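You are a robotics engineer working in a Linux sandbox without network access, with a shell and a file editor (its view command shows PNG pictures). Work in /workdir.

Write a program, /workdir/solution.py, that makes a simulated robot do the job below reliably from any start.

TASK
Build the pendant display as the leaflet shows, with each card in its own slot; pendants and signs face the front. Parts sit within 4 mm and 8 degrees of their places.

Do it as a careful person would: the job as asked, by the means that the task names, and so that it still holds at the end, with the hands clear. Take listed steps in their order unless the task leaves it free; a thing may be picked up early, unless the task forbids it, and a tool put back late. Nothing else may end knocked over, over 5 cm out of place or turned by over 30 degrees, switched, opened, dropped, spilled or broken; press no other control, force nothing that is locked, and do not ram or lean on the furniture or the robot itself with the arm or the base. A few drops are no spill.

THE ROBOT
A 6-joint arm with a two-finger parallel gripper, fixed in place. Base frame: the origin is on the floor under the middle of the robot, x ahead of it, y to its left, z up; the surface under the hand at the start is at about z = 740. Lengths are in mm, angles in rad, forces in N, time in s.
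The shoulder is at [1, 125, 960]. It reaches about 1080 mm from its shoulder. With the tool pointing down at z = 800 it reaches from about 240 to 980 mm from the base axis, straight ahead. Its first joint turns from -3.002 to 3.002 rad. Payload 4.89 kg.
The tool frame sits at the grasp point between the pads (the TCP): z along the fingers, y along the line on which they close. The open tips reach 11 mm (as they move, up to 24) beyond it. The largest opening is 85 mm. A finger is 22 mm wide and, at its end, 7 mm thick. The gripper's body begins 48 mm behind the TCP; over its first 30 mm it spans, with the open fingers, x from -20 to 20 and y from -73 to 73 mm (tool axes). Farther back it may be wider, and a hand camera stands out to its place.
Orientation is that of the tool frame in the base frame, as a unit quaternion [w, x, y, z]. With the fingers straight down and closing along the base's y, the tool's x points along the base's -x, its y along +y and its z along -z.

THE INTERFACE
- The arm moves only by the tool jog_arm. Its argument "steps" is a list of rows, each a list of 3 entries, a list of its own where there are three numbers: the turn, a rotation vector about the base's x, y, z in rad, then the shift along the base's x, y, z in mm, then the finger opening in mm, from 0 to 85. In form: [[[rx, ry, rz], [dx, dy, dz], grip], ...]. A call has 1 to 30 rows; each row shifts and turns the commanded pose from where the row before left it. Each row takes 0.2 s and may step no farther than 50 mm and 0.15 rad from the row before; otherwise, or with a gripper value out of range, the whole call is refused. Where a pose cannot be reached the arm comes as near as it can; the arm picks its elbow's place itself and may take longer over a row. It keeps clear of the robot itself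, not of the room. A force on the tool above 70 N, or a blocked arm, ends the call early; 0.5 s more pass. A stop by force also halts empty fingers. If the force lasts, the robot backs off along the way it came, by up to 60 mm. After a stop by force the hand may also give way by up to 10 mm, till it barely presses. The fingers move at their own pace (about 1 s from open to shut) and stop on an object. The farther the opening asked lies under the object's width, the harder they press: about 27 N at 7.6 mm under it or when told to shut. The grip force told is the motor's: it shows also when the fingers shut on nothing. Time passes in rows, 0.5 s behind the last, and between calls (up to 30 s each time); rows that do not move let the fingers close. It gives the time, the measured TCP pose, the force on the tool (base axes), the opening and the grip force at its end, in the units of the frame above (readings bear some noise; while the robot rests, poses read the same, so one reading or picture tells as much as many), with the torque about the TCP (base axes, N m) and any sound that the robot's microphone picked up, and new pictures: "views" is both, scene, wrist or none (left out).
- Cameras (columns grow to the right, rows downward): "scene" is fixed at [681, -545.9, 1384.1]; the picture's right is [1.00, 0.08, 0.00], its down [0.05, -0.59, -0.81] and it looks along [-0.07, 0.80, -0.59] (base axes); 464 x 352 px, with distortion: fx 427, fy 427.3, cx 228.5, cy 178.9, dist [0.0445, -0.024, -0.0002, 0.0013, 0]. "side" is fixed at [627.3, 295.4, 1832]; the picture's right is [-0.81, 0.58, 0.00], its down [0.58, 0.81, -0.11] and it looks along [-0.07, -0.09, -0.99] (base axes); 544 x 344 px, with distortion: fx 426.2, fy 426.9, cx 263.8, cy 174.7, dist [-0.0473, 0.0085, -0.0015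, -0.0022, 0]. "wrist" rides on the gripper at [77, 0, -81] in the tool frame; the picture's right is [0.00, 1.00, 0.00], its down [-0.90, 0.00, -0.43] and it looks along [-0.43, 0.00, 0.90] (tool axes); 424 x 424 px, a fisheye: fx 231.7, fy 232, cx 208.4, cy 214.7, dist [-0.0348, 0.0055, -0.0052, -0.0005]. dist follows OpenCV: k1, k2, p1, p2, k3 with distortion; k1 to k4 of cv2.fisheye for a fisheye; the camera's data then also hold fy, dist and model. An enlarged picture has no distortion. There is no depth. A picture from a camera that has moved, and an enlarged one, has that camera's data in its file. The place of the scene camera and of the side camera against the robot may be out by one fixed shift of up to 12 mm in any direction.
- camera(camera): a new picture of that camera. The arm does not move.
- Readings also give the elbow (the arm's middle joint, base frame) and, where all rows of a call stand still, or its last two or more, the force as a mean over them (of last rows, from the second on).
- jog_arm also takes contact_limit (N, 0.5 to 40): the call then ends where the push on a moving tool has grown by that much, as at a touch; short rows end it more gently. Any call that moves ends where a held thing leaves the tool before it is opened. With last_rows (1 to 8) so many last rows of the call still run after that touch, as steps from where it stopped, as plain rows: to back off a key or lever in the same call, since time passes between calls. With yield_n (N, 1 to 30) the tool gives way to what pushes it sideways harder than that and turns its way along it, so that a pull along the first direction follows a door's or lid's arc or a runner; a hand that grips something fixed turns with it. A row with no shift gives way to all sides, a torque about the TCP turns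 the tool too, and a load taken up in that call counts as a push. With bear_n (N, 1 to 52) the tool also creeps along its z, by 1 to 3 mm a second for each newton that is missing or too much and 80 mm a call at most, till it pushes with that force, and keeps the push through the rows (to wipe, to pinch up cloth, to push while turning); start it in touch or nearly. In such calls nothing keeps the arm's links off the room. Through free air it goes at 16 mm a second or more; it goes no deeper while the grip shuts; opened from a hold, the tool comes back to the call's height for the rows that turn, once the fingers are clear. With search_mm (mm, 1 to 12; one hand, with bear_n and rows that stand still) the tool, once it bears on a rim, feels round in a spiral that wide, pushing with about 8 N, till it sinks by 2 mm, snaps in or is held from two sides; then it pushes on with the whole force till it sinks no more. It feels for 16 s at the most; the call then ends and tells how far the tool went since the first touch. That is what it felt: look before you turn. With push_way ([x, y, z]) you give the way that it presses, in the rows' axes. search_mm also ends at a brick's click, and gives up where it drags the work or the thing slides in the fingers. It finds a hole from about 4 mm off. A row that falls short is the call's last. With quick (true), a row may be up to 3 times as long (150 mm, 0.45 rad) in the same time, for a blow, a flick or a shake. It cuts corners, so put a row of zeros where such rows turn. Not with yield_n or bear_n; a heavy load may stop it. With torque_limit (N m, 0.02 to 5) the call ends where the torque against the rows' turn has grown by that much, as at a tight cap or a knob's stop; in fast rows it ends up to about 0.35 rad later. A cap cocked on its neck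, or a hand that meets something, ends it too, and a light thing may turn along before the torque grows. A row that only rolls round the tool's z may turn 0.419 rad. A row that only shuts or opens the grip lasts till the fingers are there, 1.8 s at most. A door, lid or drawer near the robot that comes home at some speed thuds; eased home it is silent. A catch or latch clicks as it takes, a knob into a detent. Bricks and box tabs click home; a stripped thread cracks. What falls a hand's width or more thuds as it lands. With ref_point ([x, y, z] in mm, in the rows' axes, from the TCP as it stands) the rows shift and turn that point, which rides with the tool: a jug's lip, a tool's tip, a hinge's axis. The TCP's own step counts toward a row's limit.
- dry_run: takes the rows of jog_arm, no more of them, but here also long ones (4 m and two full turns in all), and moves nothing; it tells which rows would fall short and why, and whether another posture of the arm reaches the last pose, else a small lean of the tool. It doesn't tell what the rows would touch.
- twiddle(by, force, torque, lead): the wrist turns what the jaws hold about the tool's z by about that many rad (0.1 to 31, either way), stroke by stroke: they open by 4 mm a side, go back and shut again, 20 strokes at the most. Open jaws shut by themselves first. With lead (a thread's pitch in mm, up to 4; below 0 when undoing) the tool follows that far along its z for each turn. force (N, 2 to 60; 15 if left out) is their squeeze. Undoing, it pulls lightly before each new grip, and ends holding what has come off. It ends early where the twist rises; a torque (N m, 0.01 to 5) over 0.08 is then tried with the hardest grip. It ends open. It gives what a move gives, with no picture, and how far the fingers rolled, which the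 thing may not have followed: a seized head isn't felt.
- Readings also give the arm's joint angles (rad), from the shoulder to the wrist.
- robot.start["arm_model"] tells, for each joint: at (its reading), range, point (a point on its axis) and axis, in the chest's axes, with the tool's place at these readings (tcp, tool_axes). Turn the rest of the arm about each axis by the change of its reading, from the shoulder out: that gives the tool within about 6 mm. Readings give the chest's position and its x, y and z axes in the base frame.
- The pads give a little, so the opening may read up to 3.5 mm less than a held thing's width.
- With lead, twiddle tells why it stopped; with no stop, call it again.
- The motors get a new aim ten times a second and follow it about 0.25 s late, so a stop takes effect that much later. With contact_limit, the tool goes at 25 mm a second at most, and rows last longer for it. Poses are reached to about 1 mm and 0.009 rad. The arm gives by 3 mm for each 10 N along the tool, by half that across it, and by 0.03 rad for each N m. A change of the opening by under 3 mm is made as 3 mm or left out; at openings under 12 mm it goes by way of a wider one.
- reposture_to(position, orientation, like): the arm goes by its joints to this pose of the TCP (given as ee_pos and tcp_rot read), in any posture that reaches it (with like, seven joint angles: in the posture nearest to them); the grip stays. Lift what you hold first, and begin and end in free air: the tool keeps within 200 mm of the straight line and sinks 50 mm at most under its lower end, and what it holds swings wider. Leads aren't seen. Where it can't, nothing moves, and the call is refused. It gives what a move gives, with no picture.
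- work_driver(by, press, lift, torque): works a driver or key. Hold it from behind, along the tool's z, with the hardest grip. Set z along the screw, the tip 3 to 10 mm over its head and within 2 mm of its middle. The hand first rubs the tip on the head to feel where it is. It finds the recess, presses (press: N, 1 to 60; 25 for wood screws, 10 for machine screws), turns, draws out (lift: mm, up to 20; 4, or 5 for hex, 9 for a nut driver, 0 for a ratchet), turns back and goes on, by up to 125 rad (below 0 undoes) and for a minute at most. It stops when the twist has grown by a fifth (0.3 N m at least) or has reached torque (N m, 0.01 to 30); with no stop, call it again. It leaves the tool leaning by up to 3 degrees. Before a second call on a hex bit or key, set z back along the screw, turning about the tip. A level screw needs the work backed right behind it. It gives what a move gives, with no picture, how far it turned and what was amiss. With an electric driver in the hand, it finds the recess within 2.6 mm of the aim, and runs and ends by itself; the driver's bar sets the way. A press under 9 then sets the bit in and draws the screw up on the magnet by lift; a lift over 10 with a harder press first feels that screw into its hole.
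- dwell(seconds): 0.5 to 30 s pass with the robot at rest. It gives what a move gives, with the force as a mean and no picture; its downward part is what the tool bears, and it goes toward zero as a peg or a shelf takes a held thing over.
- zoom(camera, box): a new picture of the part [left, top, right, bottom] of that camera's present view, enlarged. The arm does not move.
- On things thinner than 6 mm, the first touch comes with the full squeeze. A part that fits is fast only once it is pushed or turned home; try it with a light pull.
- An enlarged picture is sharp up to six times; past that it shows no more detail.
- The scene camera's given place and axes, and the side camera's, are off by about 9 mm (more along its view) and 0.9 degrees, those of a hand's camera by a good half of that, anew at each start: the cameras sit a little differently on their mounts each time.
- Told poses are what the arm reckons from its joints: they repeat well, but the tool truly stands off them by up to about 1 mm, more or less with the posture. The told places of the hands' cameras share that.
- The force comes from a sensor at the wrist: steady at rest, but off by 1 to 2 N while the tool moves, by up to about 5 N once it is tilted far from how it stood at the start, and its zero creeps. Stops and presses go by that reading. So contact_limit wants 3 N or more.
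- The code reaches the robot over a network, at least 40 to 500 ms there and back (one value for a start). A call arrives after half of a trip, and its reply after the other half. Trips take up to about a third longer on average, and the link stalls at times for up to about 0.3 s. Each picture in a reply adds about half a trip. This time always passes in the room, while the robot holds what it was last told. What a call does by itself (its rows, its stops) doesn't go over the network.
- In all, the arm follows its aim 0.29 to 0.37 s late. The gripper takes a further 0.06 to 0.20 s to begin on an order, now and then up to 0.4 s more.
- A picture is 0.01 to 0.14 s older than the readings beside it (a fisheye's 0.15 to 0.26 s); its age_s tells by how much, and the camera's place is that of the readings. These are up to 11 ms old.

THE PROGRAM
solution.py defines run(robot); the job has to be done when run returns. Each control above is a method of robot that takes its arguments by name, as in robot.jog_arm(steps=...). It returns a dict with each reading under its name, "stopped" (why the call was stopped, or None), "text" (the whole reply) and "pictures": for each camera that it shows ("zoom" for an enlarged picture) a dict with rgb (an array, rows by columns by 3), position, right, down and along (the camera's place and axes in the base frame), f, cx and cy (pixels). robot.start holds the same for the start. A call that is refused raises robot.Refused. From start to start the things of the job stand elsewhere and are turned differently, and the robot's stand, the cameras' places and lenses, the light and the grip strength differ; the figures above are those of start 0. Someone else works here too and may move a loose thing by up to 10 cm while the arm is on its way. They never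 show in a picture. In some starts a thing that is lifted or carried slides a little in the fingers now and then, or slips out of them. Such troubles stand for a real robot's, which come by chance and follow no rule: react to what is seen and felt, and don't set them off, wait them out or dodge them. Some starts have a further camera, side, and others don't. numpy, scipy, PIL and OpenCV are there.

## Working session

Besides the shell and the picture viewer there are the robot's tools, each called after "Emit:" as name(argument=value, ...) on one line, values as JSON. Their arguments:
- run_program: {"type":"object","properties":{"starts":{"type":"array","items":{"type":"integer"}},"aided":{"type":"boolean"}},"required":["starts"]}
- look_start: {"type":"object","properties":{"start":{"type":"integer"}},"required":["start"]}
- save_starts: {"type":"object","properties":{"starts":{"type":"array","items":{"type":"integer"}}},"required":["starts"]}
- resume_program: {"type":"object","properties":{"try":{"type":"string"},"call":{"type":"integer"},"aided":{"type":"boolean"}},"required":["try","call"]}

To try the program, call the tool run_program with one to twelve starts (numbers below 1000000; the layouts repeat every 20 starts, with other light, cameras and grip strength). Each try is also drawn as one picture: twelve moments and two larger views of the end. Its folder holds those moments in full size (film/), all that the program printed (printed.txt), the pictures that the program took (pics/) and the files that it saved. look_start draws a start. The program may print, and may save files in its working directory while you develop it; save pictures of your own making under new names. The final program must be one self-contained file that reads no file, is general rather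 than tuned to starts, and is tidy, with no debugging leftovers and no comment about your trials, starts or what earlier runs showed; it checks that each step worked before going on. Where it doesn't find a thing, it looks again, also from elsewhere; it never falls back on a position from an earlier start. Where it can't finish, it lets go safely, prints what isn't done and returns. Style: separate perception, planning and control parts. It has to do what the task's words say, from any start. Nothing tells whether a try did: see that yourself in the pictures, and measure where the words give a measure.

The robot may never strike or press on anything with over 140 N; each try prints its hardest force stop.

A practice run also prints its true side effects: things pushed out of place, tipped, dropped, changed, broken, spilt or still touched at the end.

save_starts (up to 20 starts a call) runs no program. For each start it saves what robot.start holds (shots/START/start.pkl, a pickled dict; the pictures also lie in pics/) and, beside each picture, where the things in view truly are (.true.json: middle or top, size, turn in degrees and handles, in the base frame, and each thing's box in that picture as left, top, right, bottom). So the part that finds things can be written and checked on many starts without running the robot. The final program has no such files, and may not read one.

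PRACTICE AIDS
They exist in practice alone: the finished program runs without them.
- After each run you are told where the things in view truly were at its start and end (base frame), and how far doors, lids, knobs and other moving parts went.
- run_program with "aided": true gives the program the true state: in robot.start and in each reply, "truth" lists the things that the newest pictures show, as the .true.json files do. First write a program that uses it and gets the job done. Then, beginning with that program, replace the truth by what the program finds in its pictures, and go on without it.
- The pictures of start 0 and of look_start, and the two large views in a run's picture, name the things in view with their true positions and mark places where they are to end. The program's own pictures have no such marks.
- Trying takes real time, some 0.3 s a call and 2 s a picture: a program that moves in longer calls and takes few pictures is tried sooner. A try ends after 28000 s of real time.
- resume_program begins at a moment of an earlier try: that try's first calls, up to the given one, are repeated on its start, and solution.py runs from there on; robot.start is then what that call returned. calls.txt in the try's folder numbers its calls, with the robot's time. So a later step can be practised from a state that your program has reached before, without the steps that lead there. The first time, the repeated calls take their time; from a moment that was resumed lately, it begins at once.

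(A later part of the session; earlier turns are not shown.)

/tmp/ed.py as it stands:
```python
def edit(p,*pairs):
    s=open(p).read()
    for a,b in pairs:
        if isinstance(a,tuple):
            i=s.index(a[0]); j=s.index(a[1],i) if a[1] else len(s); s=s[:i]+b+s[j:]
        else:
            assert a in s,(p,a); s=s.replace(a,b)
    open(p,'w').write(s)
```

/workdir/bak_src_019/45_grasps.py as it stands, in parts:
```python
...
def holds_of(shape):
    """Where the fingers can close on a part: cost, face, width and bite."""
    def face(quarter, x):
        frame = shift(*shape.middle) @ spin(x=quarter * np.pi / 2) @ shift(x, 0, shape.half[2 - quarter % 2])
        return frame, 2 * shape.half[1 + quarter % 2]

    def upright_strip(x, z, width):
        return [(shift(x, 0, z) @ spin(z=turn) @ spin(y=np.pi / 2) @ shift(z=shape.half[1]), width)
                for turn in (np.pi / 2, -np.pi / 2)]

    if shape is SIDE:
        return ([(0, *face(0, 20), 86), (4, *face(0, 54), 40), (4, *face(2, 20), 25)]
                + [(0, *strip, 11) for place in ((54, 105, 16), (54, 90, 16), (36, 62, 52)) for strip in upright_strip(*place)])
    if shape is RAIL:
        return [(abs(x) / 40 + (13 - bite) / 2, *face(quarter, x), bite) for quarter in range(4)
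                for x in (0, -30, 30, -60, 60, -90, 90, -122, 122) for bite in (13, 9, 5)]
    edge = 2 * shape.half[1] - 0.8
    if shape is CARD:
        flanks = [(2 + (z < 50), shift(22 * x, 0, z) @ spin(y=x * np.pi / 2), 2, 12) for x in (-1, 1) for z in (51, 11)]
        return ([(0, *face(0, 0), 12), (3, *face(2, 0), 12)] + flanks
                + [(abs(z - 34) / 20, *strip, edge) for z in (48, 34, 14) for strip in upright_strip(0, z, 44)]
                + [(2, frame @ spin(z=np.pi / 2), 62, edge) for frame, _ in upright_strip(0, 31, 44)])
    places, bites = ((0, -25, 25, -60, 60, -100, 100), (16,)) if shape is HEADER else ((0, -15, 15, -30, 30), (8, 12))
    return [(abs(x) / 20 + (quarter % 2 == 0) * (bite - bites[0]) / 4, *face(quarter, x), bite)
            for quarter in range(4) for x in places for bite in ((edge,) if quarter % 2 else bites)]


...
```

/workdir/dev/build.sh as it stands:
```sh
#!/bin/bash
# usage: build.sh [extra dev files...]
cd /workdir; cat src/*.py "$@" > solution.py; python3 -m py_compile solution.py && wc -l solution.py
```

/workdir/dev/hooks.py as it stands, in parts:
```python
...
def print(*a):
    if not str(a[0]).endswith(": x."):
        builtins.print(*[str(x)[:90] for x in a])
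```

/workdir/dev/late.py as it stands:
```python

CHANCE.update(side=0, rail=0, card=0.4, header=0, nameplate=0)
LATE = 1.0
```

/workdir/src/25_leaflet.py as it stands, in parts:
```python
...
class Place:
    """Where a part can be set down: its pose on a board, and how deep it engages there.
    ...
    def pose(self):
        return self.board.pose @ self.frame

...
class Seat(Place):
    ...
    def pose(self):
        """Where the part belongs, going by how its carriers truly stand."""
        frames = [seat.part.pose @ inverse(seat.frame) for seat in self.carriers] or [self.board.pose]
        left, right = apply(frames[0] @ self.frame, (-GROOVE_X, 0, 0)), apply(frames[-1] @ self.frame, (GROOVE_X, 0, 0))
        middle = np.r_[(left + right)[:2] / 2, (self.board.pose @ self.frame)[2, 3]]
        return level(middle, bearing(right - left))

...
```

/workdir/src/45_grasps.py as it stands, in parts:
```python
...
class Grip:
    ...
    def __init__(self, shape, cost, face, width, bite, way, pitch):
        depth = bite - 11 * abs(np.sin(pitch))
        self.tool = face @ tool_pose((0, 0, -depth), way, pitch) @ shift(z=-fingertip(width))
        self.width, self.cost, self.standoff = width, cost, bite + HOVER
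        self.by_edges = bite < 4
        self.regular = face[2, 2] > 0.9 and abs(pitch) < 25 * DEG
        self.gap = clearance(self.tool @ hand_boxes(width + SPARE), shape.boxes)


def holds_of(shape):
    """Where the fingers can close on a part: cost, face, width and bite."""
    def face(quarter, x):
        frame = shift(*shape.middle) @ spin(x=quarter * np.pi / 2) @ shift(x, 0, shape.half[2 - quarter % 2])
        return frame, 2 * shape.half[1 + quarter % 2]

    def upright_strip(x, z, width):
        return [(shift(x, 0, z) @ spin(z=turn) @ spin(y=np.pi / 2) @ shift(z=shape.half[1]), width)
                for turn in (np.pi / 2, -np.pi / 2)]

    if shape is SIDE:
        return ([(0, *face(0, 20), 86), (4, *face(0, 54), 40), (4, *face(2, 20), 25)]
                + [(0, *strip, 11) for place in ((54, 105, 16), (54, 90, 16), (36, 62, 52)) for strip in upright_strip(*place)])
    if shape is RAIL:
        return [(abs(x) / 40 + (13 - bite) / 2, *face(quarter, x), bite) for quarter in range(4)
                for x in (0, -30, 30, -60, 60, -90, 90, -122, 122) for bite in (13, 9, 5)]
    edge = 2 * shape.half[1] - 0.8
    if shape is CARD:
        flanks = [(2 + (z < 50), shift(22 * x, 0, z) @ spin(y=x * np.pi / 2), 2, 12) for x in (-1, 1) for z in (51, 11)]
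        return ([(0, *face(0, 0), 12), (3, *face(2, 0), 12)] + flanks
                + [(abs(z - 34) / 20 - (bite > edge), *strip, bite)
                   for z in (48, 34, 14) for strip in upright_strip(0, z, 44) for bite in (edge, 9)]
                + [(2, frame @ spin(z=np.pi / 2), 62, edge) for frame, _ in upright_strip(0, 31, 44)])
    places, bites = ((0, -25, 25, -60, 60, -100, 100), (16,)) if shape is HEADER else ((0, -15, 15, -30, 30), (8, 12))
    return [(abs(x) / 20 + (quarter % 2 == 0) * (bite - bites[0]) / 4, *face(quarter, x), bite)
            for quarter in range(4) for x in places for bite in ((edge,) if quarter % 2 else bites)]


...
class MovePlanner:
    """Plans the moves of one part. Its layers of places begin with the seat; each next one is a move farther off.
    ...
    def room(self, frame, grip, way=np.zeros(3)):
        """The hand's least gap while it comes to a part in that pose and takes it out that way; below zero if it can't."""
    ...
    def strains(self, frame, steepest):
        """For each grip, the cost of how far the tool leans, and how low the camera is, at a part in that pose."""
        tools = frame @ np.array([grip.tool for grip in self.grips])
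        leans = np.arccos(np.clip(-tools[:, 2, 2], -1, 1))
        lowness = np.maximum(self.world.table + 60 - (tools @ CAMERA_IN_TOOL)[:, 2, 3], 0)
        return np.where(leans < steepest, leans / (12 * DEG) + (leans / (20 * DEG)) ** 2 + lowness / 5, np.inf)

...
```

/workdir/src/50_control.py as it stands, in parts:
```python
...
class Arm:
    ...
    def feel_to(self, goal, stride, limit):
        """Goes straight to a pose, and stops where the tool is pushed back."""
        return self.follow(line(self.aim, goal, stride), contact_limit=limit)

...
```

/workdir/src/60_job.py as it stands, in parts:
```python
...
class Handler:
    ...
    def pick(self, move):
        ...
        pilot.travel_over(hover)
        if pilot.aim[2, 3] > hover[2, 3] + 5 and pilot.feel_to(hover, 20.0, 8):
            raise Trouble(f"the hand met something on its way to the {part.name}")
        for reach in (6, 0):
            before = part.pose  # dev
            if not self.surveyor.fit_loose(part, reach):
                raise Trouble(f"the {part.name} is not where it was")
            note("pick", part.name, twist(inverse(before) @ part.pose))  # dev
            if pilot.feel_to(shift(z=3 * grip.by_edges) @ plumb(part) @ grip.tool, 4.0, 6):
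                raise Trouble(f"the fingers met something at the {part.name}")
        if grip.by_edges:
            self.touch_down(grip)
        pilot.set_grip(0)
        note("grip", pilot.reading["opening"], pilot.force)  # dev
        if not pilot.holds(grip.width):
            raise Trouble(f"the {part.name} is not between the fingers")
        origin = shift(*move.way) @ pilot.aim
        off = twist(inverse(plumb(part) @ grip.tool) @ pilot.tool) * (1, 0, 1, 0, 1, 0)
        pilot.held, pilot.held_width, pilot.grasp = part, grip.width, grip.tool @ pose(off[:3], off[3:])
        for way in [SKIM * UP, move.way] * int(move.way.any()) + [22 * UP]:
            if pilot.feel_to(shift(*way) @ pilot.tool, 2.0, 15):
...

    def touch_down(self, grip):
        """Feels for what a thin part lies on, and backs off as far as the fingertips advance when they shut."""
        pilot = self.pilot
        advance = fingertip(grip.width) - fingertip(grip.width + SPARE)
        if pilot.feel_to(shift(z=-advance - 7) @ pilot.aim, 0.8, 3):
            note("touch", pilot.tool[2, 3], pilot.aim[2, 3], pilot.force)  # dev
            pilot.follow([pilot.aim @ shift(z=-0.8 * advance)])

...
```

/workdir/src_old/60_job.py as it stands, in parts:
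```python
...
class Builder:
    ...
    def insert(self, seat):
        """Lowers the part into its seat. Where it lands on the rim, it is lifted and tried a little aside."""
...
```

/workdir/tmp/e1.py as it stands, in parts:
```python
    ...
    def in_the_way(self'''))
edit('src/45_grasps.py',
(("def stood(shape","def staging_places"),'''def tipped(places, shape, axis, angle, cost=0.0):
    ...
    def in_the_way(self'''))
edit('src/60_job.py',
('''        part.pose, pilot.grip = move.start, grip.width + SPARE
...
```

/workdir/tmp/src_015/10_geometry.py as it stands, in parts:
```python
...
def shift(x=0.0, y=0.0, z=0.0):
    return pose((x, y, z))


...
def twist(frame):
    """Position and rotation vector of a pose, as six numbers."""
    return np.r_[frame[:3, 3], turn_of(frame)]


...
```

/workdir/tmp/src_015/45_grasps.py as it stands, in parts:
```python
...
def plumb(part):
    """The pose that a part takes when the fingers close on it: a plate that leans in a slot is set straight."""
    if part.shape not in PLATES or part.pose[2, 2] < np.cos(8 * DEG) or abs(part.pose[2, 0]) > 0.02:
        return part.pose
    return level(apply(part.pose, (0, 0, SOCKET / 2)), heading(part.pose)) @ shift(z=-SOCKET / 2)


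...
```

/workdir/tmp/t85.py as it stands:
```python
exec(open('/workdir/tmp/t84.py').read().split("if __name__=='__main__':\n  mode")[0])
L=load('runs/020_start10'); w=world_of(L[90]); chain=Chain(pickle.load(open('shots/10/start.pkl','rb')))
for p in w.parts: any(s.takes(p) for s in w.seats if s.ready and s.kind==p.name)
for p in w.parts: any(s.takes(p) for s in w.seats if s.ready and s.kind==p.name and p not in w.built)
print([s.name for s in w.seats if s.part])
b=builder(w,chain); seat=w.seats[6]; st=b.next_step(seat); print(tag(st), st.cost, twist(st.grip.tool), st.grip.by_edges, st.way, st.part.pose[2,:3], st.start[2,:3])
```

```bash
cd /workdir; cat >> tmp/t85.py <<'EOF'
pl=MovePlanner(chain,w,st.part,seat,collections.Counter(),())
a=pl.strains(st.start,Place.steepest); c=pl.strains(seat.handover,seat.steepest)
for g,x,y in zip(pl.grips,a,c):
    if x<np.inf and pl.room(st.start,g)>-3: print(g.width,g.by_edges,twist(g.tool)[:3].round(),'cost %.1f strain %.1f %.1f room %.1f seat %.1f gap %.1f'%(g.cost,x,y,pl.room(st.start,g),pl.room(seat.handover,g),g.gap))
EOF
python3 tmp/t85.py
```

```text
['left side', 'right side', 'bottom rail', 'middle rail', 'top rail', 'black ring card']
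Sd(w44 21>30) 8.945932426565642 [ 0.    20.267 52.95   1.927 -1.927  0.516] True [0. 0. 0.] [-0.     0.152  0.988] [-0.     0.152  0.988]
2.0 False [21.  0. 72.] cost 0.0 strain 14.2 inf room -1.0 seat -1.0 gap 6.0
2.0 False [17.  0. 75.] cost 0.0 strain 9.0 8.8 room -1.0 seat -1.0 gap 6.0
2.0 False [12.  0. 76.] cost 0.0 strain 5.0 4.7 room -1.0 seat -1.0 gap 6.0
2.0 False [ 8.  0. 76.] cost 0.0 strain 3.0 2.7 room -1.0 seat -1.0 gap 6.0
2.0 False [ 4.  0. 76.] cost 0.0 strain 1.5 1.1 room -1.0 seat -1.0 gap 6.0
2.0 False [-0.  0. 74.] cost 0.0 strain 0.9 0.0 room -1.0 seat -1.0 gap 6.0
2.0 False [-4.  0. 76.] cost 0.0 strain 1.5 1.1 room -1.0 seat -1.0 gap 6.0
2.0 False [-8.  0. 76.] cost 0.0 strain 3.0 2.7 room -1.0 seat -1.0 gap 6.0
2.0 False [-12.   0.  76.] cost 0.0 strain 5.0 4.8 room -1.0 seat -1.0 gap 6.0
2.0 False [-17.   0.  75.] cost 0.0 strain 9.0 8.8 room -1.0 seat -1.0 gap 6.0
2.0 False [-21.   0.  72.] cost 0.0 strain 14.1 inf room -1.0 seat -1.0 gap 6.0
2.0 False [-21.   0.  72.] cost 0.0 strain 14.1 inf room -1.0 seat -1.0 gap 6.0
2.0 False [-17.   0.  75.] cost 0.0 strain 9.0 8.8 room -1.0 seat -1.0 gap 6.0
2.0 False [-12.   0.  76.] cost 0.0 strain 5.0 4.7 room -1.0 seat 17.7 gap 6.0
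2.0 False [-8.  0. 76.] cost 0.0 strain 3.0 2.7 room -1.0 seat 21.9 gap 6.0
2.0 False [-4.  0. 76.] cost 0.0 strain 1.5 1.1 room -1.0 seat 24.7 gap 6.0
2.0 False [ 0. -0. 74.] cost 0.0 strain 0.9 0.0 room -1.0 seat 27.0 gap 6.0
2.0 False [ 4. -0. 76.] cost 0.0 strain 1.5 1.1 room -1.0 seat 27.1 gap 6.0
2.0 False [ 8. -0. 76.] cost 0.0 strain 3.0 2.7 room -1.0 seat 27.6 gap 6.0
2.0 False [12. -0. 76.] cost 0.0 strain 5.0 4.8 room -1.0 seat 17.0 gap 6.0
2.0 False [17. -0. 75.] cost 0.0 strain 9.0 8.8 room -1.0 seat -1.0 gap 6.0
2.0 False [21. -0. 72.] cost 0.0 strain 14.2 inf room -1.0 seat -1.0 gap 6.0
2 False [-32.   0.  72.] cost 2.0 strain 5.0 4.8 room -1.0 seat -1.0 gap 6.0
2 False [-35.   0.  68.] cost 2.0 strain 9.0 8.8 room -1.0 seat -1.0 gap 6.0
2 False [-36.   0.  63.] cost 2.0 strain 15.0 inf room -1.0 seat -1.0 gap 6.0
2 False [-36.  -0.  63.] cost 2.0 strain 14.1 inf room -1.0 seat -1.0 gap 6.0
2 False [-35.  -0.  68.] cost 2.0 strain 9.0 8.8 room -1.0 seat -1.0 gap 6.0
2 False [-32.  -0.  72.] cost 2.0 strain 5.0 4.7 room -1.0 seat -1.0 gap 6.0
2 False [-32.   0.  32.] cost 3.0 strain 5.0 4.8 room -1.0 seat -1.0 gap 6.0
2 False [-35.   0.  28.] cost 3.0 strain 11.0 8.8 room -1.0 seat -1.0 gap 6.0
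2 False [-36.   0.  23.] cost 3.0 strain 22.9 inf room -1.0 seat -1.0 gap 6.0
2 False [-36.  -0.  23.] cost 3.0 strain 14.1 inf room -1.0 seat -1.0 gap 6.0
2 False [-35.  -0.  28.] cost 3.0 strain 9.0 8.8 room -1.0 seat -1.0 gap 6.0
2 False [-32.  -0.  32.] cost 3.0 strain 5.0 4.7 room -1.0 seat -1.0 gap 6.0
2 False [36.  0. 63.] cost 2.0 strain 14.2 inf room -1.0 seat -1.0 gap 6.0
2 False [35.  0. 68.] cost 2.0 strain 9.0 8.8 room -1.0 seat -1.0 gap 6.0
2 False [32.  0. 72.] cost 2.0 strain 5.0 4.7 room -1.0 seat -1.0 gap 6.0
2 False [32.  0. 72.] cost 2.0 strain 5.0 4.8 room -1.0 seat 13.0 gap 6.0
2 False [35.  0. 68.] cost 2.0 strain 9.0 8.8 room -1.0 seat -1.0 gap 6.0
2 False [36.  0. 63.] cost 2.0 strain 15.0 inf room -1.0 seat -1.0 gap 6.0
2 False [36.  0. 23.] cost 3.0 strain 14.2 inf room -1.0 seat -1.0 gap 6.0
2 False [35.  0. 28.] cost 3.0 strain 9.0 8.8 room -1.0 seat -1.0 gap 6.0
2 False [32.  0. 32.] cost 3.0 strain 5.0 4.7 room -1.0 seat -1.0 gap 6.0
2 False [32.  0. 32.] cost 3.0 strain 5.0 4.8 room -1.0 seat -1.0 gap 6.0
2 False [35.  0. 28.] cost 3.0 strain 11.0 8.8 room -1.0 seat -1.0 gap 6.0
2 False [36.  0. 23.] cost 3.0 strain 22.9 inf room -1.0 seat -1.0 gap 6.0
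44 True [ 0. 24. 55.] cost 0.7 strain 14.5 inf room -1.0 seat 3.0 gap 6.0
44 True [ 0. 24. 59.] cost 0.7 strain 10.8 inf room -1.0 seat 3.0 gap 6.0
44 True [ 0. 23. 63.] cost 0.7 strain 6.3 8.8 room -1.0 seat 3.0 gap 6.0
44 True [ 0. 20. 67.] cost 0.7 strain 2.9 4.7 room -1.0 seat 3.0 gap 6.0
44 True [-0. 20. 67.] cost 0.7 strain 2.9 4.8 room -1.0 seat 3.0 gap 6.0
44 True [-0. 23. 63.] cost 0.7 strain 6.3 8.8 room -1.0 seat 3.0 gap 6.0
44 True [ 0. 24. 59.] cost 0.7 strain 10.8 inf room -1.0 seat 3.0 gap 6.0
44 True [ 0. 24. 55.] cost 0.7 strain 16.6 inf room -1.0 seat 3.0 gap 6.0
44 False [ 0. 16. 55.] cost -0.3 strain 14.5 inf room -1.0 seat 3.0 gap 6.0
44 False [ 0. 16. 59.] cost -0.3 strain 10.8 inf room -1.0 seat 3.0 gap 6.0
44 False [ 0. 15. 63.] cost -0.3 strain 6.3 8.8 room -1.0 seat 2.4 gap 6.0
44 False [ 0. 12. 67.] cost -0.3 strain 2.9 4.7 room -1.0 seat 1.3 gap 6.0
44 False [-0. 12. 67.] cost -0.3 strain 2.9 4.8 room -1.0 seat 1.3 gap 6.0
44 False [-0. 15. 63.] cost -0.3 strain 6.3 8.8 room -1.0 seat 2.4 gap 6.0
44 False [-0. 16. 59.] cost -0.3 strain 10.8 inf room -1.0 seat 3.0 gap 6.0
44 False [ 0. 16. 55.] cost -0.3 strain 16.9 inf room -1.0 seat 3.0 gap 6.0
44 True [  0. -23.  63.] cost 0.7 strain 11.7 8.8 room -1.0 seat 3.0 gap 6.0
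44 True [  0. -20.  67.] cost 0.7 strain 7.0 4.7 room -1.0 seat 3.0 gap 6.0
44 True [  0. -20.  67.] cost 0.7 strain 7.0 4.8 room -1.0 seat 3.0 gap 6.0
44 True [  0. -23.  63.] cost 0.7 strain 11.7 8.8 room -1.0 seat 3.0 gap 6.0
44 False [  0. -15.  63.] cost -0.3 strain 11.7 8.8 room -1.0 seat 2.4 gap 6.0
44 False [  0. -12.  67.] cost -0.3 strain 7.0 4.7 room -1.0 seat 1.3 gap 6.0
44 False [  0. -12.  67.] cost -0.3 strain 7.0 4.8 room -1.0 seat 1.3 gap 6.0
44 False [  0. -15.  63.] cost -0.3 strain 11.7 8.8 room -1.0 seat 2.4 gap 6.0
44 True [ 0. 24. 41.] cost 0.0 strain 14.5 inf room -1.0 seat 3.0 gap 6.0
44 True [ 0. 24. 45.] cost 0.0 strain 10.8 inf room 1.8 seat 3.0 gap 6.0
44 True [ 0. 23. 49.] cost 0.0 strain 6.3 8.8 room 2.0 seat 3.0 gap 6.0
44 True [ 0. 20. 53.] cost 0.0 strain 2.9 4.7 room 2.4 seat 3.0 gap 6.0
44 True [-0. 20. 53.] cost 0.0 strain 2.9 4.8 room 2.4 seat 3.0 gap 6.0
44 True [-0. 23. 49.] cost 0.0 strain 6.3 8.8 room -1.0 seat 3.0 gap 6.0
44 True [ 0. 24. 45.] cost 0.0 strain 11.2 inf room -1.0 seat 3.0 gap 6.0
44 True [ 0. 24. 41.] cost 0.0 strain 19.4 inf room -1.0 seat 3.0 gap 6.0
44 False [ 0. 16. 41.] cost -1.0 strain 14.5 inf room -1.0 seat 3.0 gap 6.0
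44 False [ 0. 16. 45.] cost -1.0 strain 10.8 inf room -1.0 seat 2.4 gap 6.0
44 False [ 0. 15. 49.] cost -1.0 strain 6.3 8.8 room -1.0 seat 0.3 gap 6.0
44 False [ 0. 12. 53.] cost -1.0 strain 2.9 4.7 room -1.0 seat -1.0 gap 6.0
44 False [-0. 12. 53.] cost -1.0 strain 2.9 4.8 room -1.0 seat -1.0 gap 6.0
44 False [-0. 15. 49.] cost -1.0 strain 6.3 8.8 room -1.0 seat 0.3 gap 6.0
44 False [-0. 16. 45.] cost -1.0 strain 11.4 inf room -1.0 seat 2.4 gap 6.0
44 False [ 0. 16. 41.] cost -1.0 strain 19.6 inf room -1.0 seat 3.0 gap 6.0
44 True [  0. -23.  49.] cost 0.0 strain 11.7 8.8 room -1.0 seat 3.0 gap 6.0
44 True [  0. -20.  53.] cost 0.0 strain 7.0 4.7 room -1.0 seat 3.0 gap 6.0
44 True [  0. -20.  53.] cost 0.0 strain 7.0 4.8 room -1.0 seat 3.0 gap 6.0
44 True [  0. -23.  49.] cost 0.0 strain 13.6 8.8 room -1.0 seat 3.0 gap 6.0
44 False [  0. -15.  49.] cost -1.0 strain 11.7 8.8 room -1.0 seat 0.3 gap 6.0
44 False [  0. -12.  53.] cost -1.0 strain 7.0 4.7 room -1.0 seat -1.0 gap 6.0
44 False [  0. -12.  53.] cost -1.0 strain 7.0 4.8 room -1.0 seat -1.0 gap 6.0
44 False [  0. -15.  49.] cost -1.0 strain 13.3 8.8 room -1.0 seat 0.3 gap 6.0
44 True [ 0. 24. 21.] cost 1.0 strain 14.5 inf room -1.0 seat -1.0 gap 6.0
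44 True [ 0. 24. 25.] cost 1.0 strain 10.8 inf room -1.0 seat -1.0 gap 6.0
44 True [ 0. 23. 29.] cost 1.0 strain 6.3 8.8 room 5.0 seat -1.0 gap 6.0
44 True [ 0. 20. 33.] cost 1.0 strain 2.9 4.7 room 5.3 seat 0.8 gap 6.0
44 True [-0. 20. 33.] cost 1.0 strain 2.9 4.8 room 5.3 seat 0.8 gap 6.0
44 True [-0. 23. 29.] cost 1.0 strain 6.3 8.8 room -1.0 seat -1.0 gap 6.0
44 True [ 0. 24. 25.] cost 1.0 strain 15.2 inf room -1.0 seat -1.0 gap 6.0
44 True [ 0. 24. 21.] cost 1.0 strain 23.4 inf room -1.0 seat -1.0 gap 6.0
44 False [ 0. 16. 21.] cost 0.0 strain 14.5 inf room -1.0 seat -1.0 gap 6.0
44 False [ 0. 16. 25.] cost 0.0 strain 10.8 inf room -1.0 seat -1.0 gap 6.0
44 False [ 0. 15. 29.] cost 0.0 strain 6.3 8.8 room -1.0 seat -1.0 gap 6.0
44 False [ 0. 12. 33.] cost 0.0 strain 2.9 4.7 room -1.0 seat -1.0 gap 6.0
44 False [-0. 12. 33.] cost 0.0 strain 2.9 4.8 room -1.0 seat -1.0 gap 6.0
44 False [-0. 15. 29.] cost 0.0 strain 6.3 8.8 room -1.0 seat -1.0 gap 6.0
44 False [-0. 16. 25.] cost 0.0 strain 15.4 inf room -1.0 seat -1.0 gap 6.0
44 False [ 0. 16. 21.] cost 0.0 strain 23.6 inf room -1.0 seat -1.0 gap 6.0
44 True [  0. -23.  29.] cost 1.0 strain 11.7 8.8 room -1.0 seat -1.0 gap 6.0
44 True [  0. -20.  33.] cost 1.0 strain 7.0 4.7 room -1.0 seat 0.8 gap 6.0
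44 True [  0. -20.  33.] cost 1.0 strain 7.0 4.8 room -1.0 seat 0.8 gap 6.0
44 True [  0. -23.  29.] cost 1.0 strain 17.5 8.8 room -1.0 seat -1.0 gap 6.0
44 False [  0. -15.  29.] cost 0.0 strain 11.7 8.8 room -1.0 seat -1.0 gap 6.0
44 False [  0. -12.  33.] cost 0.0 strain 7.0 4.7 room -1.0 seat -1.0 gap 6.0
44 False [  0. -12.  33.] cost 0.0 strain 7.0 4.8 room -1.0 seat -1.0 gap 6.0
44 False [  0. -15.  29.] cost 0.0 strain 17.3 8.8 room -1.0 seat -1.0 gap 6.0
```

```bash
cd /workdir; python3 - <<'EOF'
import sys; sys.path.insert(0,'dev')
from ed import edit
edit('src/45_grasps.py',
("""                + [(abs(z - 34) / 20 - (bite > edge), *strip, bite)
                   for z in (48, 34, 14) for strip in upright_strip(0, z, 44) for bite in (edge, 9)]
""","""                + [(abs(z - 34) / 20, *strip, edge) for z in (48, 34, 14) for strip in upright_strip(0, z, 44)]
"""),
("        self.by_edges = bite < 4\n","        self.by_edges, self.normal = bite < 4, face[:3, 2]\n"))
edit('src/60_job.py',
("            if pilot.feel_to(shift(z=3 * grip.by_edges) @ plumb(part) @ grip.tool, 4.0, 6):","            if pilot.feel_to(plumb(part) @ shift(*3 * grip.by_edges * grip.normal) @ grip.tool, 4.0, 6):"),
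("            self.touch_down(grip)\n","            self.touch_down(grip, part.pose[:3, :3] @ grip.normal)\n"),
("    def touch_down(self, grip):","    def touch_down(self, grip, normal):"),
("        if pilot.feel_to(shift(z=-advance - 7) @ pilot.aim, 0.8, 3):","        if pilot.feel_to(shift(*-normal * (advance + 7) * max(normal[2], 0.7)) @ pilot.aim, 0.8, 3):"))
EOF
dev/build.sh dev/hooks.py; sed -n 200,230p runs/020_start10/calls.txt | cut -c1-150 | head -12
```

```text
2521 solution.py
200 544.4 s zoom
201 545.8 s jog_arm
202 548.0 s jog_arm
203 551.4 s jog_arm
204 557.7 s jog_arm
205 559.0 s jog_arm
206 560.9 s jog_arm
207 563.6 s jog_arm
208 569.1 s jog_arm
209 569.4 s camera
210 569.9 s zoom
211 576.4 s jog_arm
```

```bash
cd /workdir; dev/build.sh dev/hooks.py dev/inject.py dev/late.py
```

```text
2557 solution.py
```

Emit:
run_program(starts=[10,1,5,12], aided=true)

```text
start 10: the program ran to its end; ended at 2933 s after 1003 calls; force stops 0; side effects: none; picture: runs/021_start10/film.png
truly, at the start (base frame, mm): display base middle [596.0, 350.0, 749.0], turned -172.0 degrees; stepped side middle [358.0, 468.0, 810.0], turned -45.0 degrees; stepped side middle [465.0, 576.0, 810.0], turned -45.0 degrees; slotted rail middle [301.0, 632.0, 767.0], turned 45.0 degrees; slotted rail middle [338.0, 595.0, 767.0], turned 45.0 degrees; slotted rail middle [435.0, 433.0, 752.0], turned -135.0 degrees; header sign middle [447.0, 486.0, 773.0], turned -135.0 degrees; brass nameplate middle [717.0, 66.0, 773.0], turned -45.0 degrees; round pendant card middle [823.0, 172.0, 775.0], turned -45.0 degrees; bar pendant card middle [801.0, 48.0, 775.0], turned -45.0 degrees; ring pendant card middle [809.0, 261.0, 775.0], turned -45.0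 degrees; diamond pendant card middle [787.0, 136.0, 775.0], turned -45.0 degrees; bar pendant card middle [699.0, 150.0, 775.0], turned -45.0 degrees; ring pendant card middle [911.0, 159.0, 775.0], turned -45.0 degrees; diamond pendant card middle [838.0, 85.0, 775.0], turned -45.0 degrees; round pendant card middle [735.0, 187.0, 775.0], turned -45.0 degrees
truly, at the end (base frame, mm): display base middle [596.0, 350.0, 749.0], turned -172.0 degrees; stepped side middle [727.0, 353.0, 814.0], turned -172.0 degrees; stepped side middle [470.0, 318.0, 814.0], turned -172.0 degrees; slotted rail middle [592.0, 381.0, 781.0], turned 8.0 degrees; slotted rail middle [597.0, 346.0, 803.0], turned 8.0 degrees; slotted rail middle [603.0, 310.0, 825.0], turned -172.0 degrees; header sign middle [606.0, 282.0, 879.0], turned -172.0 degrees; brass nameplate middle [587.0, 417.0, 764.0], turned -172.0 degrees; round pendant card middle [681.0, 397.0, 807.0], turned -172.0 degrees; bar pendant card middle [621.0, 388.0, 807.0], turned -172.0 degrees; ring pendant card middle [561.0, 379.0, 807.0], turned -172.0 degrees; diamond pendant card middle [502.0, 369.0, 807.0], turned -172.0 degrees; bar pendant card middle [686.0, 361.0, 829.0], turned -172.0 degrees; ring pendant card middle [626.0, 349.0, 829.0], turned -172.0 degrees; diamond pendant card middle [567.0, 343.0, 829.0], turned -172.0 degrees; round pendant card middle [507.0, 337.0, 829.0], turned -172.0 degrees
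teal bar card: the teal bar card is not between the fingers.
teal bar card: the teal bar card is not between the fingers.
teal bar card: the teal bar card is not between the fingers.
teal bar card: the teal bar card is not where it was.
The display is built.

start 1: the program ran to its end; ended at 2754 s after 1041 calls; force stops 0; side effects: none; picture: runs/021_start1/film.png
truly, at the start (base frame, mm): display base middle [552.0, 183.0, 749.0], turned -48.0 degrees; stepped side middle [299.0, 271.0, 810.0], turned -45.0 degrees; stepped side middle [407.0, 378.0, 810.0], turned -45.0 degrees; slotted rail middle [243.0, 436.0, 767.0], turned 45.0 degrees; slotted rail middle [280.0, 399.0, 767.0], turned 45.0 degrees; slotted rail middle [316.0, 362.0, 767.0], turned 45.0 degrees; header sign middle [388.0, 289.0, 773.0], turned -135.0 degrees; brass nameplate middle [677.0, -111.0, 773.0], turned -43.0 degrees; round pendant card middle [780.0, -2.0, 775.0], turned -43.0 degrees; bar pendant card middle [761.0, -126.0, 775.0], turned -43.0 degrees; ring pendant card middle [763.0, 86.0, 775.0], turned -43.0 degrees; diamond pendant card middle [745.0, -39.0, 775.0], turned -43.0 degrees; bar pendant card middle [656.0, -28.0, 775.0], turned -43.0 degrees; ring pendant card middle [868.0, -12.0, 775.0], turned -43.0 degrees; diamond pendant card middle [797.0, -88.0, 775.0], turned -43.0 degrees; round pendant card middle [692.0, 10.0, 775.0], turned -43.0 degrees
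truly, at the end (base frame, mm): display base middle [552.0, 183.0, 749.0], turned -48.0 degrees; stepped side middle [477.0, 290.0, 814.0], turned -48.0 degrees; stepped side middle [650.0, 96.0, 814.0], turned -48.0 degrees; slotted rail middle [529.0, 163.0, 781.0], turned 132.0 degrees; slotted rail middle [556.0, 186.0, 803.0], turned 132.0 degrees; slotted rail middle [584.0, 210.0, 825.0], turned 132.0 degrees; header sign middle [604.0, 229.0, 879.0], turned -48.0 degrees; brass nameplate middle [502.0, 137.0, 764.0], turned -48.0 degrees; round pendant card middle [466.0, 227.0, 807.0], turned -48.0 degrees; bar pendant card middle [507.0, 183.0, 807.0], turned -48.0 degrees; ring pendant card middle [548.0, 140.0, 807.0], turned -48.0 degrees; diamond pendant card middle [590.0, 96.0, 807.0], turned -48.0 degrees; bar pendant card middle [495.0, 252.0, 829.0], turned -48.0 degrees; ring pendant card middle [533.0, 207.0, 829.0], turned -48.0 degrees; diamond pendant card middle [576.0, 165.0, 829.0], turned -48.0 degrees; round pendant card middle [614.0, 116.0, 829.0], turned -48.0 degrees
teal ring card: the part slipped out of the fingers.
white bar card: the part slipped out of the fingers.
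white bar card: the part slipped out of the fingers.
The display is built.

start 5: the program ran to its end; ended at 2830 s after 1025 calls; force stops 0; side effects: none; picture: runs/021_start5/film.png
truly, at the start (base frame, mm): display base middle [589.0, 126.0, 749.0], turned 83.0 degrees; stepped side middle [358.0, 256.0, 810.0], turned -45.0 degrees; stepped side middle [465.0, 363.0, 810.0], turned -45.0 degrees; slotted rail middle [301.0, 420.0, 767.0], turned 45.0 degrees; slotted rail middle [338.0, 383.0, 767.0], turned 45.0 degrees; slotted rail middle [375.0, 347.0, 767.0], turned 45.0 degrees; header sign middle [447.0, 274.0, 773.0], turned -135.0 degrees; brass nameplate middle [717.0, -146.0, 773.0], turned -45.0 degrees; round pendant card middle [823.0, -40.0, 775.0], turned -45.0 degrees; bar pendant card middle [801.0, -164.0, 775.0], turned -45.0 degrees; ring pendant card middle [809.0, 48.0, 775.0], turned -45.0 degrees; diamond pendant card middle [787.0, -76.0, 775.0], turned -45.0 degrees; bar pendant card middle [699.0, -62.0, 775.0], turned -45.0 degrees; ring pendant card middle [911.0, -53.0, 775.0], turned -45.0 degrees; diamond pendant card middle [838.0, -127.0, 775.0], turned -45.0 degrees; round pendant card middle [735.0, -26.0, 775.0], turned -45.0 degrees
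truly, at the end (base frame, mm): display base middle [588.0, 126.0, 749.0], turned 83.0 degrees; stepped side middle [588.0, 257.0, 814.0], turned 83.0 degrees; stepped side middle [558.0, -1.0, 814.0], turned 83.0 degrees; slotted rail middle [618.0, 122.0, 781.0], turned 83.0 degrees; slotted rail middle [583.0, 126.0, 803.0], turned 83.0 degrees; slotted rail middle [547.0, 131.0, 825.0], turned 83.0 degrees; header sign middle [519.0, 134.0, 879.0], turned 83.0 degrees; brass nameplate middle [657.0, 116.0, 769.0], turned 84.0 degrees; round pendant card middle [607.0, 33.0, 807.0], turned 83.0 degrees; bar pendant card middle [614.0, 92.0, 807.0], turned 83.0 degrees; ring pendant card middle [625.0, 152.0, 807.0], turned 83.0 degrees; diamond pendant card middle [631.0, 212.0, 807.0], turned 83.0 degrees; bar pendant card middle [575.0, 36.0, 829.0], turned 83.0 degrees; ring pendant card middle [581.0, 96.0, 829.0], turned 83.0 degrees; diamond pendant card middle [585.0, 156.0, 829.0], turned 83.0 degrees; round pendant card middle [597.0, 215.0, 829.0], turned 83.0 degrees
teal ring card: the teal ring card is not between the fingers.
teal ring card: the teal ring card is not between the fingers.
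The display is built.

start 12: the program ran to its end; ended at 6866 s after 2009 calls; force stops 0; side effects: none; picture: runs/021_start12/film.png
truly, at the start (base frame, mm): display base middle [561.0, 327.0, 749.0], turned -137.0 degrees; stepped side middle [322.0, 433.0, 810.0], turned -45.0 degrees; stepped side middle [430.0, 540.0, 810.0], turned -45.0 degrees; slotted rail middle [266.0, 597.0, 767.0], turned 45.0 degrees; slotted rail middle [303.0, 560.0, 767.0], turned 45.0 degrees; slotted rail middle [339.0, 523.0, 767.0], turned 45.0 degrees; header sign middle [412.0, 451.0, 773.0], turned -135.0 degrees; brass nameplate middle [683.0, 32.0, 773.0], turned -45.0 degrees; round pendant card middle [789.0, 137.0, 775.0], turned -45.0 degrees; bar pendant card middle [766.0, 13.0, 775.0], turned -45.0 degrees; ring pendant card middle [776.0, 225.0, 775.0], turned -45.0 degrees; diamond pendant card middle [753.0, 101.0, 775.0], turned -45.0 degrees; bar pendant card middle [665.0, 116.0, 775.0], turned -45.0 degrees; ring pendant card middle [877.0, 123.0, 775.0], turned -45.0 degrees; diamond pendant card middle [803.0, 50.0, 775.0], turned -45.0 degrees; round pendant card middle [702.0, 152.0, 775.0], turned -45.0 degrees
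truly, at the end (base frame, mm): display base middle [561.0, 327.0, 749.0], turned -137.0 degrees; stepped side middle [476.0, 228.0, 814.0], turned -137.0 degrees; stepped side middle [667.0, 405.0, 814.0], turned -137.0 degrees; slotted rail middle [564.0, 324.0, 803.0], turned 43.0 degrees; slotted rail middle [734.0, 73.0, 772.0], turned 143.0 degrees; slotted rail middle [540.0, 350.0, 781.0], turned 43.0 degrees; header sign middle [412.0, 451.0, 773.0], turned -135.0 degrees; brass nameplate middle [683.0, 32.0, 773.0], turned -45.0 degrees; round pendant card middle [667.0, 363.0, 760.0], turned -138.0 degrees; bar pendant card middle [766.0, 12.0, 775.0], turned -45.0 degrees; ring pendant card middle [776.0, 225.0, 775.0], turned -45.0 degrees; diamond pendant card middle [756.0, 104.0, 775.0], turned -45.0 degrees; bar pendant card middle [738.0, 188.0, 775.0], turned -45.0 degrees; ring pendant card middle [842.0, 90.0, 775.0], turned 134.0 degrees; diamond pendant card middle [881.0, 127.0, 775.0], turned 135.0 degrees; round pendant card middle [832.0, 178.0, 775.0], turned 135.0 degrees
white round card: the part slipped out of the fingers.
white round card: the black ring card met something over its place.
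white round card: the black diamond card is not where it was.
white round card: the black round card is not where it was.
white round card: the black bar card is not where it was.
white round card: the rail is not where it was.
white round card: the white round card is not under the fingertips.
white round card: the black round card is not where it was.
white round card: the teal ring card is not where it was.
top rail: the black diamond card is not under the fingertips.
top rail: the black ring card is not where it was.
top rail: the black round card is not where it was.
The middle rail has to wait: it can't be found.
The black ring card has to wait: what carries it is not in place.
top rail: the rail is not where it was.
top rail: the rail is not where it was.
top rail: the rail is not where it was.
teal bar card: the black diamond card is not where it was.
The teal bar card has to wait: there is no room to grip the rail.
The teal ring card has to wait: there is no room to grip the rail.
The teal diamond card has to wait: there is no room to grip the rail.
The teal round card has to wait: there is no room to grip the rail.
The white bar card has to wait: there is no room to grip the rail.
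The white ring card has to wait: there is no room to grip the rail.
The white diamond card has to wait: there is no room to grip the rail.
The header has to wait: there is no room to grip the rail.
The nameplate has to wait: there is no room to grip the rail.
The teal bar card has to wait: there is no room to grip the rail.
The teal ring card has to wait: there is no room to grip the rail.
Not in place: top rail, black ring card, black diamond card, black round card, black bar c
```

```bash
cd /workdir; grep -n -A200 "MOVE nameplate" runs/021_start5/notes.txt | cut -c1-200 | head -90; echo; grep -h "SEATED nameplate" runs/01[789]*/notes.txt runs/02*/notes.txt | cut -c1-120
```

```text
759:[980|305] MOVE nameplate nameplate 1.9 Seat [  0. -68.   8.   0.   0.   0.] [-0.     0.    48.161  0.     3.142  0.   ] 3.0 0.16
760-[983|306] rack 0.9 [-0.29   0.474 -0.373  0.     0.     0.   ]
761-[983|306] pick nameplate [-0.102  3.988 -0.231  0.022  0.     0.   ]
762-[985|307] rack 0.91 [ 0.246 -0.115  0.661 -0.     0.    -0.002]
763-[985|307] pick nameplate [-0.02   0.595  0.642  0.015 -0.     0.001]
764-[987|307] grip 3.7 [-2.  -2.9 -1.2]
765-[990|308] base 0.59 [-0.179 -0.544  0.666 -0.     0.    -0.003]
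766-[990|308] held 0.79 [-0.095 -0.134 -0.012  0.004  0.     0.001]
767-[990|308] miss 2.12 [-0.423  2.302 27.309 -0.004  0.007  0.003]
768-[992|309] base 0.63 [-0.612 -0.372  0.509 -0.     0.     0.004]
769-[992|309] held 0.79 [ 0.018 -0.108 -0.009  0.003  0.     0.001]
770-[992|309] miss 0.65 [-0.384 -0.54   0.828 -0.004  0.007 -0.   ]
771-[994|309] STOP stopped in row 13: the force on the tool changed by as muc [-0.2 -2.1 -2.2]
772-[994|309] down (0, 0) True [-0.566 -0.167  2.409 -0.004  0.006 -0.002] 2.4 [-0.2 -2.1 -2.2]
773-[996|309] STOP stopped in row 11: the force on the tool changed by as muc [-0.3 -1.8 -1. ]
774-[996|309] down (0, -4.5) True [-0.679 -4.842  4.813  0.002  0.001 -0.001] 4.8 [-0.3 -1.8 -1. ]
775-[998|309] STOP stopped in row 12: the force on the tool changed by as muc [ 0.1 -2.2 -2.1]
776-[998|309] down (0, 0) True [-0.47  -0.318  1.667  0.002  0.001 -0.001] 1.7 [ 0.1 -2.2 -2.1]
777-[1003|310] base 0.83 [ 2.942 -1.403  1.147 -0.     0.    -0.003]
778-[1003|310] rival 0.38
779-[1003|310] SEATED nameplate 0.39 [-3.298 -0.271  0.093 -0.013  0.001  0.001]
780-[1008|312] base 0.66 [ 0.056  0.057  0.041 -0.    -0.    -0.   ]
781-[1008|312] examine nameplate [(0.55)] [-2.848 -2.393  0.181 -0.025  0.019 -0.01 ]
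782-[1008|312] orient 0.0 0.01 [-0.  0. -1.]
783-[1008|312] orient 0.0 -0.03 [ 0. -0. -1.]
784-[1008|312] orient 0.006 -0.01 [0. 0. 1.]
785-[1008|312] orient 0.306 0.03 [-0. -0.  1.]
786-[1011|313] base 0.86 [-2.049  2.356 -1.878  0.     0.     0.002]
787-[1011|313] rival 0.74
788-[1011|313] SEATED black ring card 0.88 [ 0.371 -0.592 -0.014 -0.087  0.001  0.001]
789-[1011|313] rival 0.66
790-[1011|313] SEATED black diamond card 0.92 [ 0.67   0.646  0.012  0.094  0.    -0.   ]
791-[1011|313] rival 0.65
792-[1011|313] SEATED black round card 0.92 [-0.445  0.693 -0.054  0.092  0.001 -0.   ]
793-[1011|313] rival 0.77
794-[1011|313] SEATED black bar card 0.78 [-0.071 -0.669 -0.064 -0.1    0.     0.001]
795-[1013|314] base 0.84 [ 0.087 -0.276 -0.046  0.    -0.    -0.   ]
796-[1013|314] rival 0.7
797-[1013|314] SEATED teal bar card 0.74 [-1.071  0.494  0.244  0.058 -0.002  0.003]
798-[1013|314] rival 0.69
799-[1013|314] SEATED teal ring card 0.78 [-0.07   0.312  0.002  0.05   0.001  0.   ]
800-[1013|314] rival 0.7
801-[1013|314] SEATED teal diamond card 0.87 [-0.039 -0.83  -0.021 -0.113 -0.001  0.001]
802-[1013|314] rival 0.64
803-[1013|314] SEATED teal round card 0.88 [-0.115  0.385  0.094  0.053  0.001 -0.   ]
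804-[1015|315] base 0.84 [ 0.083  0.004  0.03   0.     0.    -0.   ]
805-[1015|315] rival 0.59
806-[1015|315] SEATED white round card 0.85 [-0.265 -0.391  0.099 -0.058 -0.001  0.001]
807-[1015|315] rival 0.67
808-[1015|315] SEATED white bar card 0.86 [-0.776 -0.578  0.089 -0.086 -0.002  0.001]
809-[1015|315] rival 0.62
810-[1015|315] SEATED white ring card 0.76 [ 0.308  0.328  0.071  0.049 -0.001  0.001]
811-[1015|315] rival 0.63
812-[1015|315] SEATED white diamond card 0.63 [ 0.614  0.026  0.086  0.016 -0.001 -0.001]
813-[1017|316] base 0.74 [-0.327  0.18  -0.563  0.     0.     0.001]
814-[1017|316] rival 0.61
815-[1017|316] SEATED header 0.94 [-0.575  0.12  -0.109  0.01  -0.002  0.001]
816-[1019|317] base 0.8 [ 1.918 -2.021  2.155 -0.     0.    -0.003]
817-[1019|317] rival 0.36
818-[1019|317] SEATED nameplate 0.35 [-3.223 -0.341  0.169 -0.023 -0.     0.003]
819-[1024|319] base 0.71 [ 0.634 -0.566  0.768  0.    -0.     0.002]
820-[1024|319] examine nameplate [(0.57)] [-3.719 -0.964 -0.227  0.008  0.03  -0.005]
821-[1024|319] orient 0.0 0.01 [-0. -0. -1.]
822-[1024|319] orient 0.0 -0.03 [ 0.  0. -1.]
823-[1024|319] orient 0.0 -0.01 [ 0. -0.  1.]
824-[1024|319] orient 0.31 0.03 [-0.  0.  1.]

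[457|152] SEATED nameplate 0.91 [-1.993  0.791  0.024  0.111 -0.002  0.   ]
[467|157] SEATED nameplate 0.91 [ 1.862  0.749  0.043  0.111 -0.001  0.001]
[460|157] SEATED nameplate 0.84 [-0.936  0.868  0.176  0.107 -0.001  0.   ]
[470|162] SEATED nameplate 0.84 [-1.027  0.82   0.231  0.108 -0.     0.   ]
[591|210] SEATED nameplate 0.83 [ 0.514  0.797  0.244  0.102  0.001 -0.002]
[607|217] SEATED nameplate 0.83 [ 0.675  0.839  0.206  0.103  0.001 -0.002]
[645|231] SEATED nameplate 0.82 [ 0.261  0.843  0.21   0.102  0.001 -0.002]
[428|139] SEATED nameplate 0.89 [ 0.433  0.15   0.035  0.002 -0.001 -0.001]
[438|144] SEATED nameplate 0.89 [ 0.476  0.132  0.058  0.003 -0.    -0.   ]
[429|144] SEATED nameplate 0.89 [ 0.363  0.25   0.126  0.003 -0.    -0.001]
[439|149] SEATED nameplate 0.89 [1.173 0.162 0.321 0.009 0.    0.001]
[755|258] SEATED nameplate 0.84 [-2.148  0.19  -0.127  0.001 -0.002 -0.002]
[765|263] SEATED nameplate 0.84 [-1.564  0.239 -0.066  0.005 -0.002 -0.001]
[434|145] SEATED nameplate 0.43 [-1.922 -0.757 -0.01  -0.109 -0.008  0.006]
[521|164] SEATED nameplate 0.88 [-0.317 -0.519  0.192 -0.097 -0.001 -0.   ]
[531|169] SEATED nameplate 0.88 [-0.313 -0.461  0.253 -0.092  0.    -0.   ]
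[551|171] SEATED nameplate 0.9 [ 0.222  0.672  0.054  0.094  0.003 -0.003]
[561|176] SEATED nameplate 0.89 [ 0.385  0.58   0.131  0.097  0.003 -0.003]
[467|157] SEATED nameplate 0.86 [-0.771  0.237 -0.099  0.011 -0.001 -0.002]
[477|162] SEATED nameplate 0.85 [-0.649  0.189 -0.068  0.01  -0.    -0.001]
[490|169] SEATED nameplate 0.87 [-0.668  0.052  0.292  0.001  0.001  0.   ]
[500|174] SEATED nameplate 0.87 [-0.673  0.047  0.325  0.     0.001  0.   ]
[458|132] SEATED nameplate 0.93 [-0.292  0.273  0.29   0.068  0.001  0.002]
[468|137] SEATED nameplate 0.93 [-0.466  0.288  0.276  0.067  0.001  0.001]
[587|203] SEATED nameplate 0.87 [ 0.335  0.892  0.197  0.122 -0.     0.001]
[597|208] SEATED nameplate 0.88 [ 0.267  0.905  0.157  0.121 -0.001  0.   ]
[433|140] SEATED nameplate 0.87 [-0.865  0.276 -0.103  0.014 -0.002 -0.001]
[443|145] SEATED nameplate 0.86 [-0.556  0.213 -0.003  0.016 -0.001  0.   ]
[501|178] SEATED nameplate 0.84 [ 0.62   0.885  0.264  0.121 -0.     0.001]
[517|185] SEATED nameplate 0.85 [ 0.419  0.953  0.194  0.12  -0.001  0.   ]
[7710|1640] SEATED nameplate 0.91 [ 0.518  0.526  0.036  0.084 -0.001  0.001]
[7720|1645] SEATED nameplate 0.91 [ 0.838  0.489  0.088  0.085 -0.001  0.002]
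[7730|1650] SEATED nameplate 0.91 [ 0.533  0.52   0.037  0.084 -0.001  0.001]
[7740|1655] SEATED nameplate 0.92 [ 0.399  0.546  0.022  0.084 -0.001  0.001]
[434|140] SEATED nameplate 0.87 [-0.669  0.274 -0.175  0.011 -0.003 -0.001]
[444|145] SEATED nameplate 0.87 [ 0.272  0.227 -0.108  0.011 -0.002 -0.   ]
[454|151] SEATED nameplate 0.88 [ 0.869  0.129  0.172 -0.01   0.001 -0.001]
[464|156] SEATED nameplate 0.88 [ 0.641  0.179  0.184 -0.007  0.001 -0.001]
[483|158] SEATED nameplate 0.85 [-0.421  0.24   0.013  0.004  0.    -0.003]
[493|163] SEATED nameplate 0.85 [-0.618  0.264  0.006  0.004  0.    -0.003]
[535|178] SEATED nameplate 0.87 [-0.289  0.119  0.116  0.004 -0.002  0.001]
[545|183] SEATED nameplate 0.88 [-0.285  0.101  0.12   0.004 -0.002  0.002]
[462|154] SEATED nameplate 0.87 [-1.763  1.015 -0.111  0.118 -0.    -0.003]
[472|159] SEATED nameplate 0.86 [0.647 0.819 0.25  0.145 0.003 0.001]
[548|190] SEATED nameplate 0.86 [-1.189  0.956 -0.034  0.119  0.    -0.003]
[447|153] SEATED nameplate 0.87 [-0.7    0.227 -0.103  0.005 -0.    -0.002]
[457|158] SEATED nameplate 0.88 [-0.573  0.188 -0.086  0.007  0.001 -0.003]
[441|151] SEATED nameplate 0.89 [ 0.047  0.697  0.158  0.107 -0.     0.001]
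[451|156] SEATED nameplate 0.89 [0.085 0.704 0.175 0.107 0.    0.002]
[643|211] SEATED nameplate 0.87 [-0.551  0.308 -0.105  0.016 -0.002 -0.001]
[653|216] SEATED nameplate 0.87 [-0.045  0.235 -0.028  0.016 -0.001 -0.   ]
[746|255] SEATED nameplate 0.88 [-0.158  0.145 -0.019  0.002  0.    -0.002]
[756|260] SEATED nameplate 0.87 [ 0.206  0.169  0.015  0.005  0.    -0.002]
[736|256] SEATED nameplate 0.88 [ 0.548  0.872  0.158  0.121  0.001 -0.   ]
[746|261] SEATED nameplate 0.87 [ 0.643  0.846  0.16   0.12   0.001 -0.001]
[1030|336] SEATED nameplate 0.87 [-0.509  0.216 -0.074  0.006 -0.002 -0.001]
[1040|341] SEATED nameplate 0.87 [ 0.444  0.105  0.07   0.007 -0.001  0.001]
[992|315] SEATED nameplate 0.93 [ 0.539 -0.101  0.023 -0.009 -0.    -0.   ]
[1002|320] SEATED nameplate 0.93 [ 0.915 -0.14   0.138 -0.006  0.001  0.001]
[1003|310] SEATED nameplate 0.39 [-3.298 -0.271  0.093 -0.013  0.001  0.001]
[1019|317] SEATED nameplate 0.35 [-3.223 -0.341  0.169 -0.023 -0.     0.003]
```

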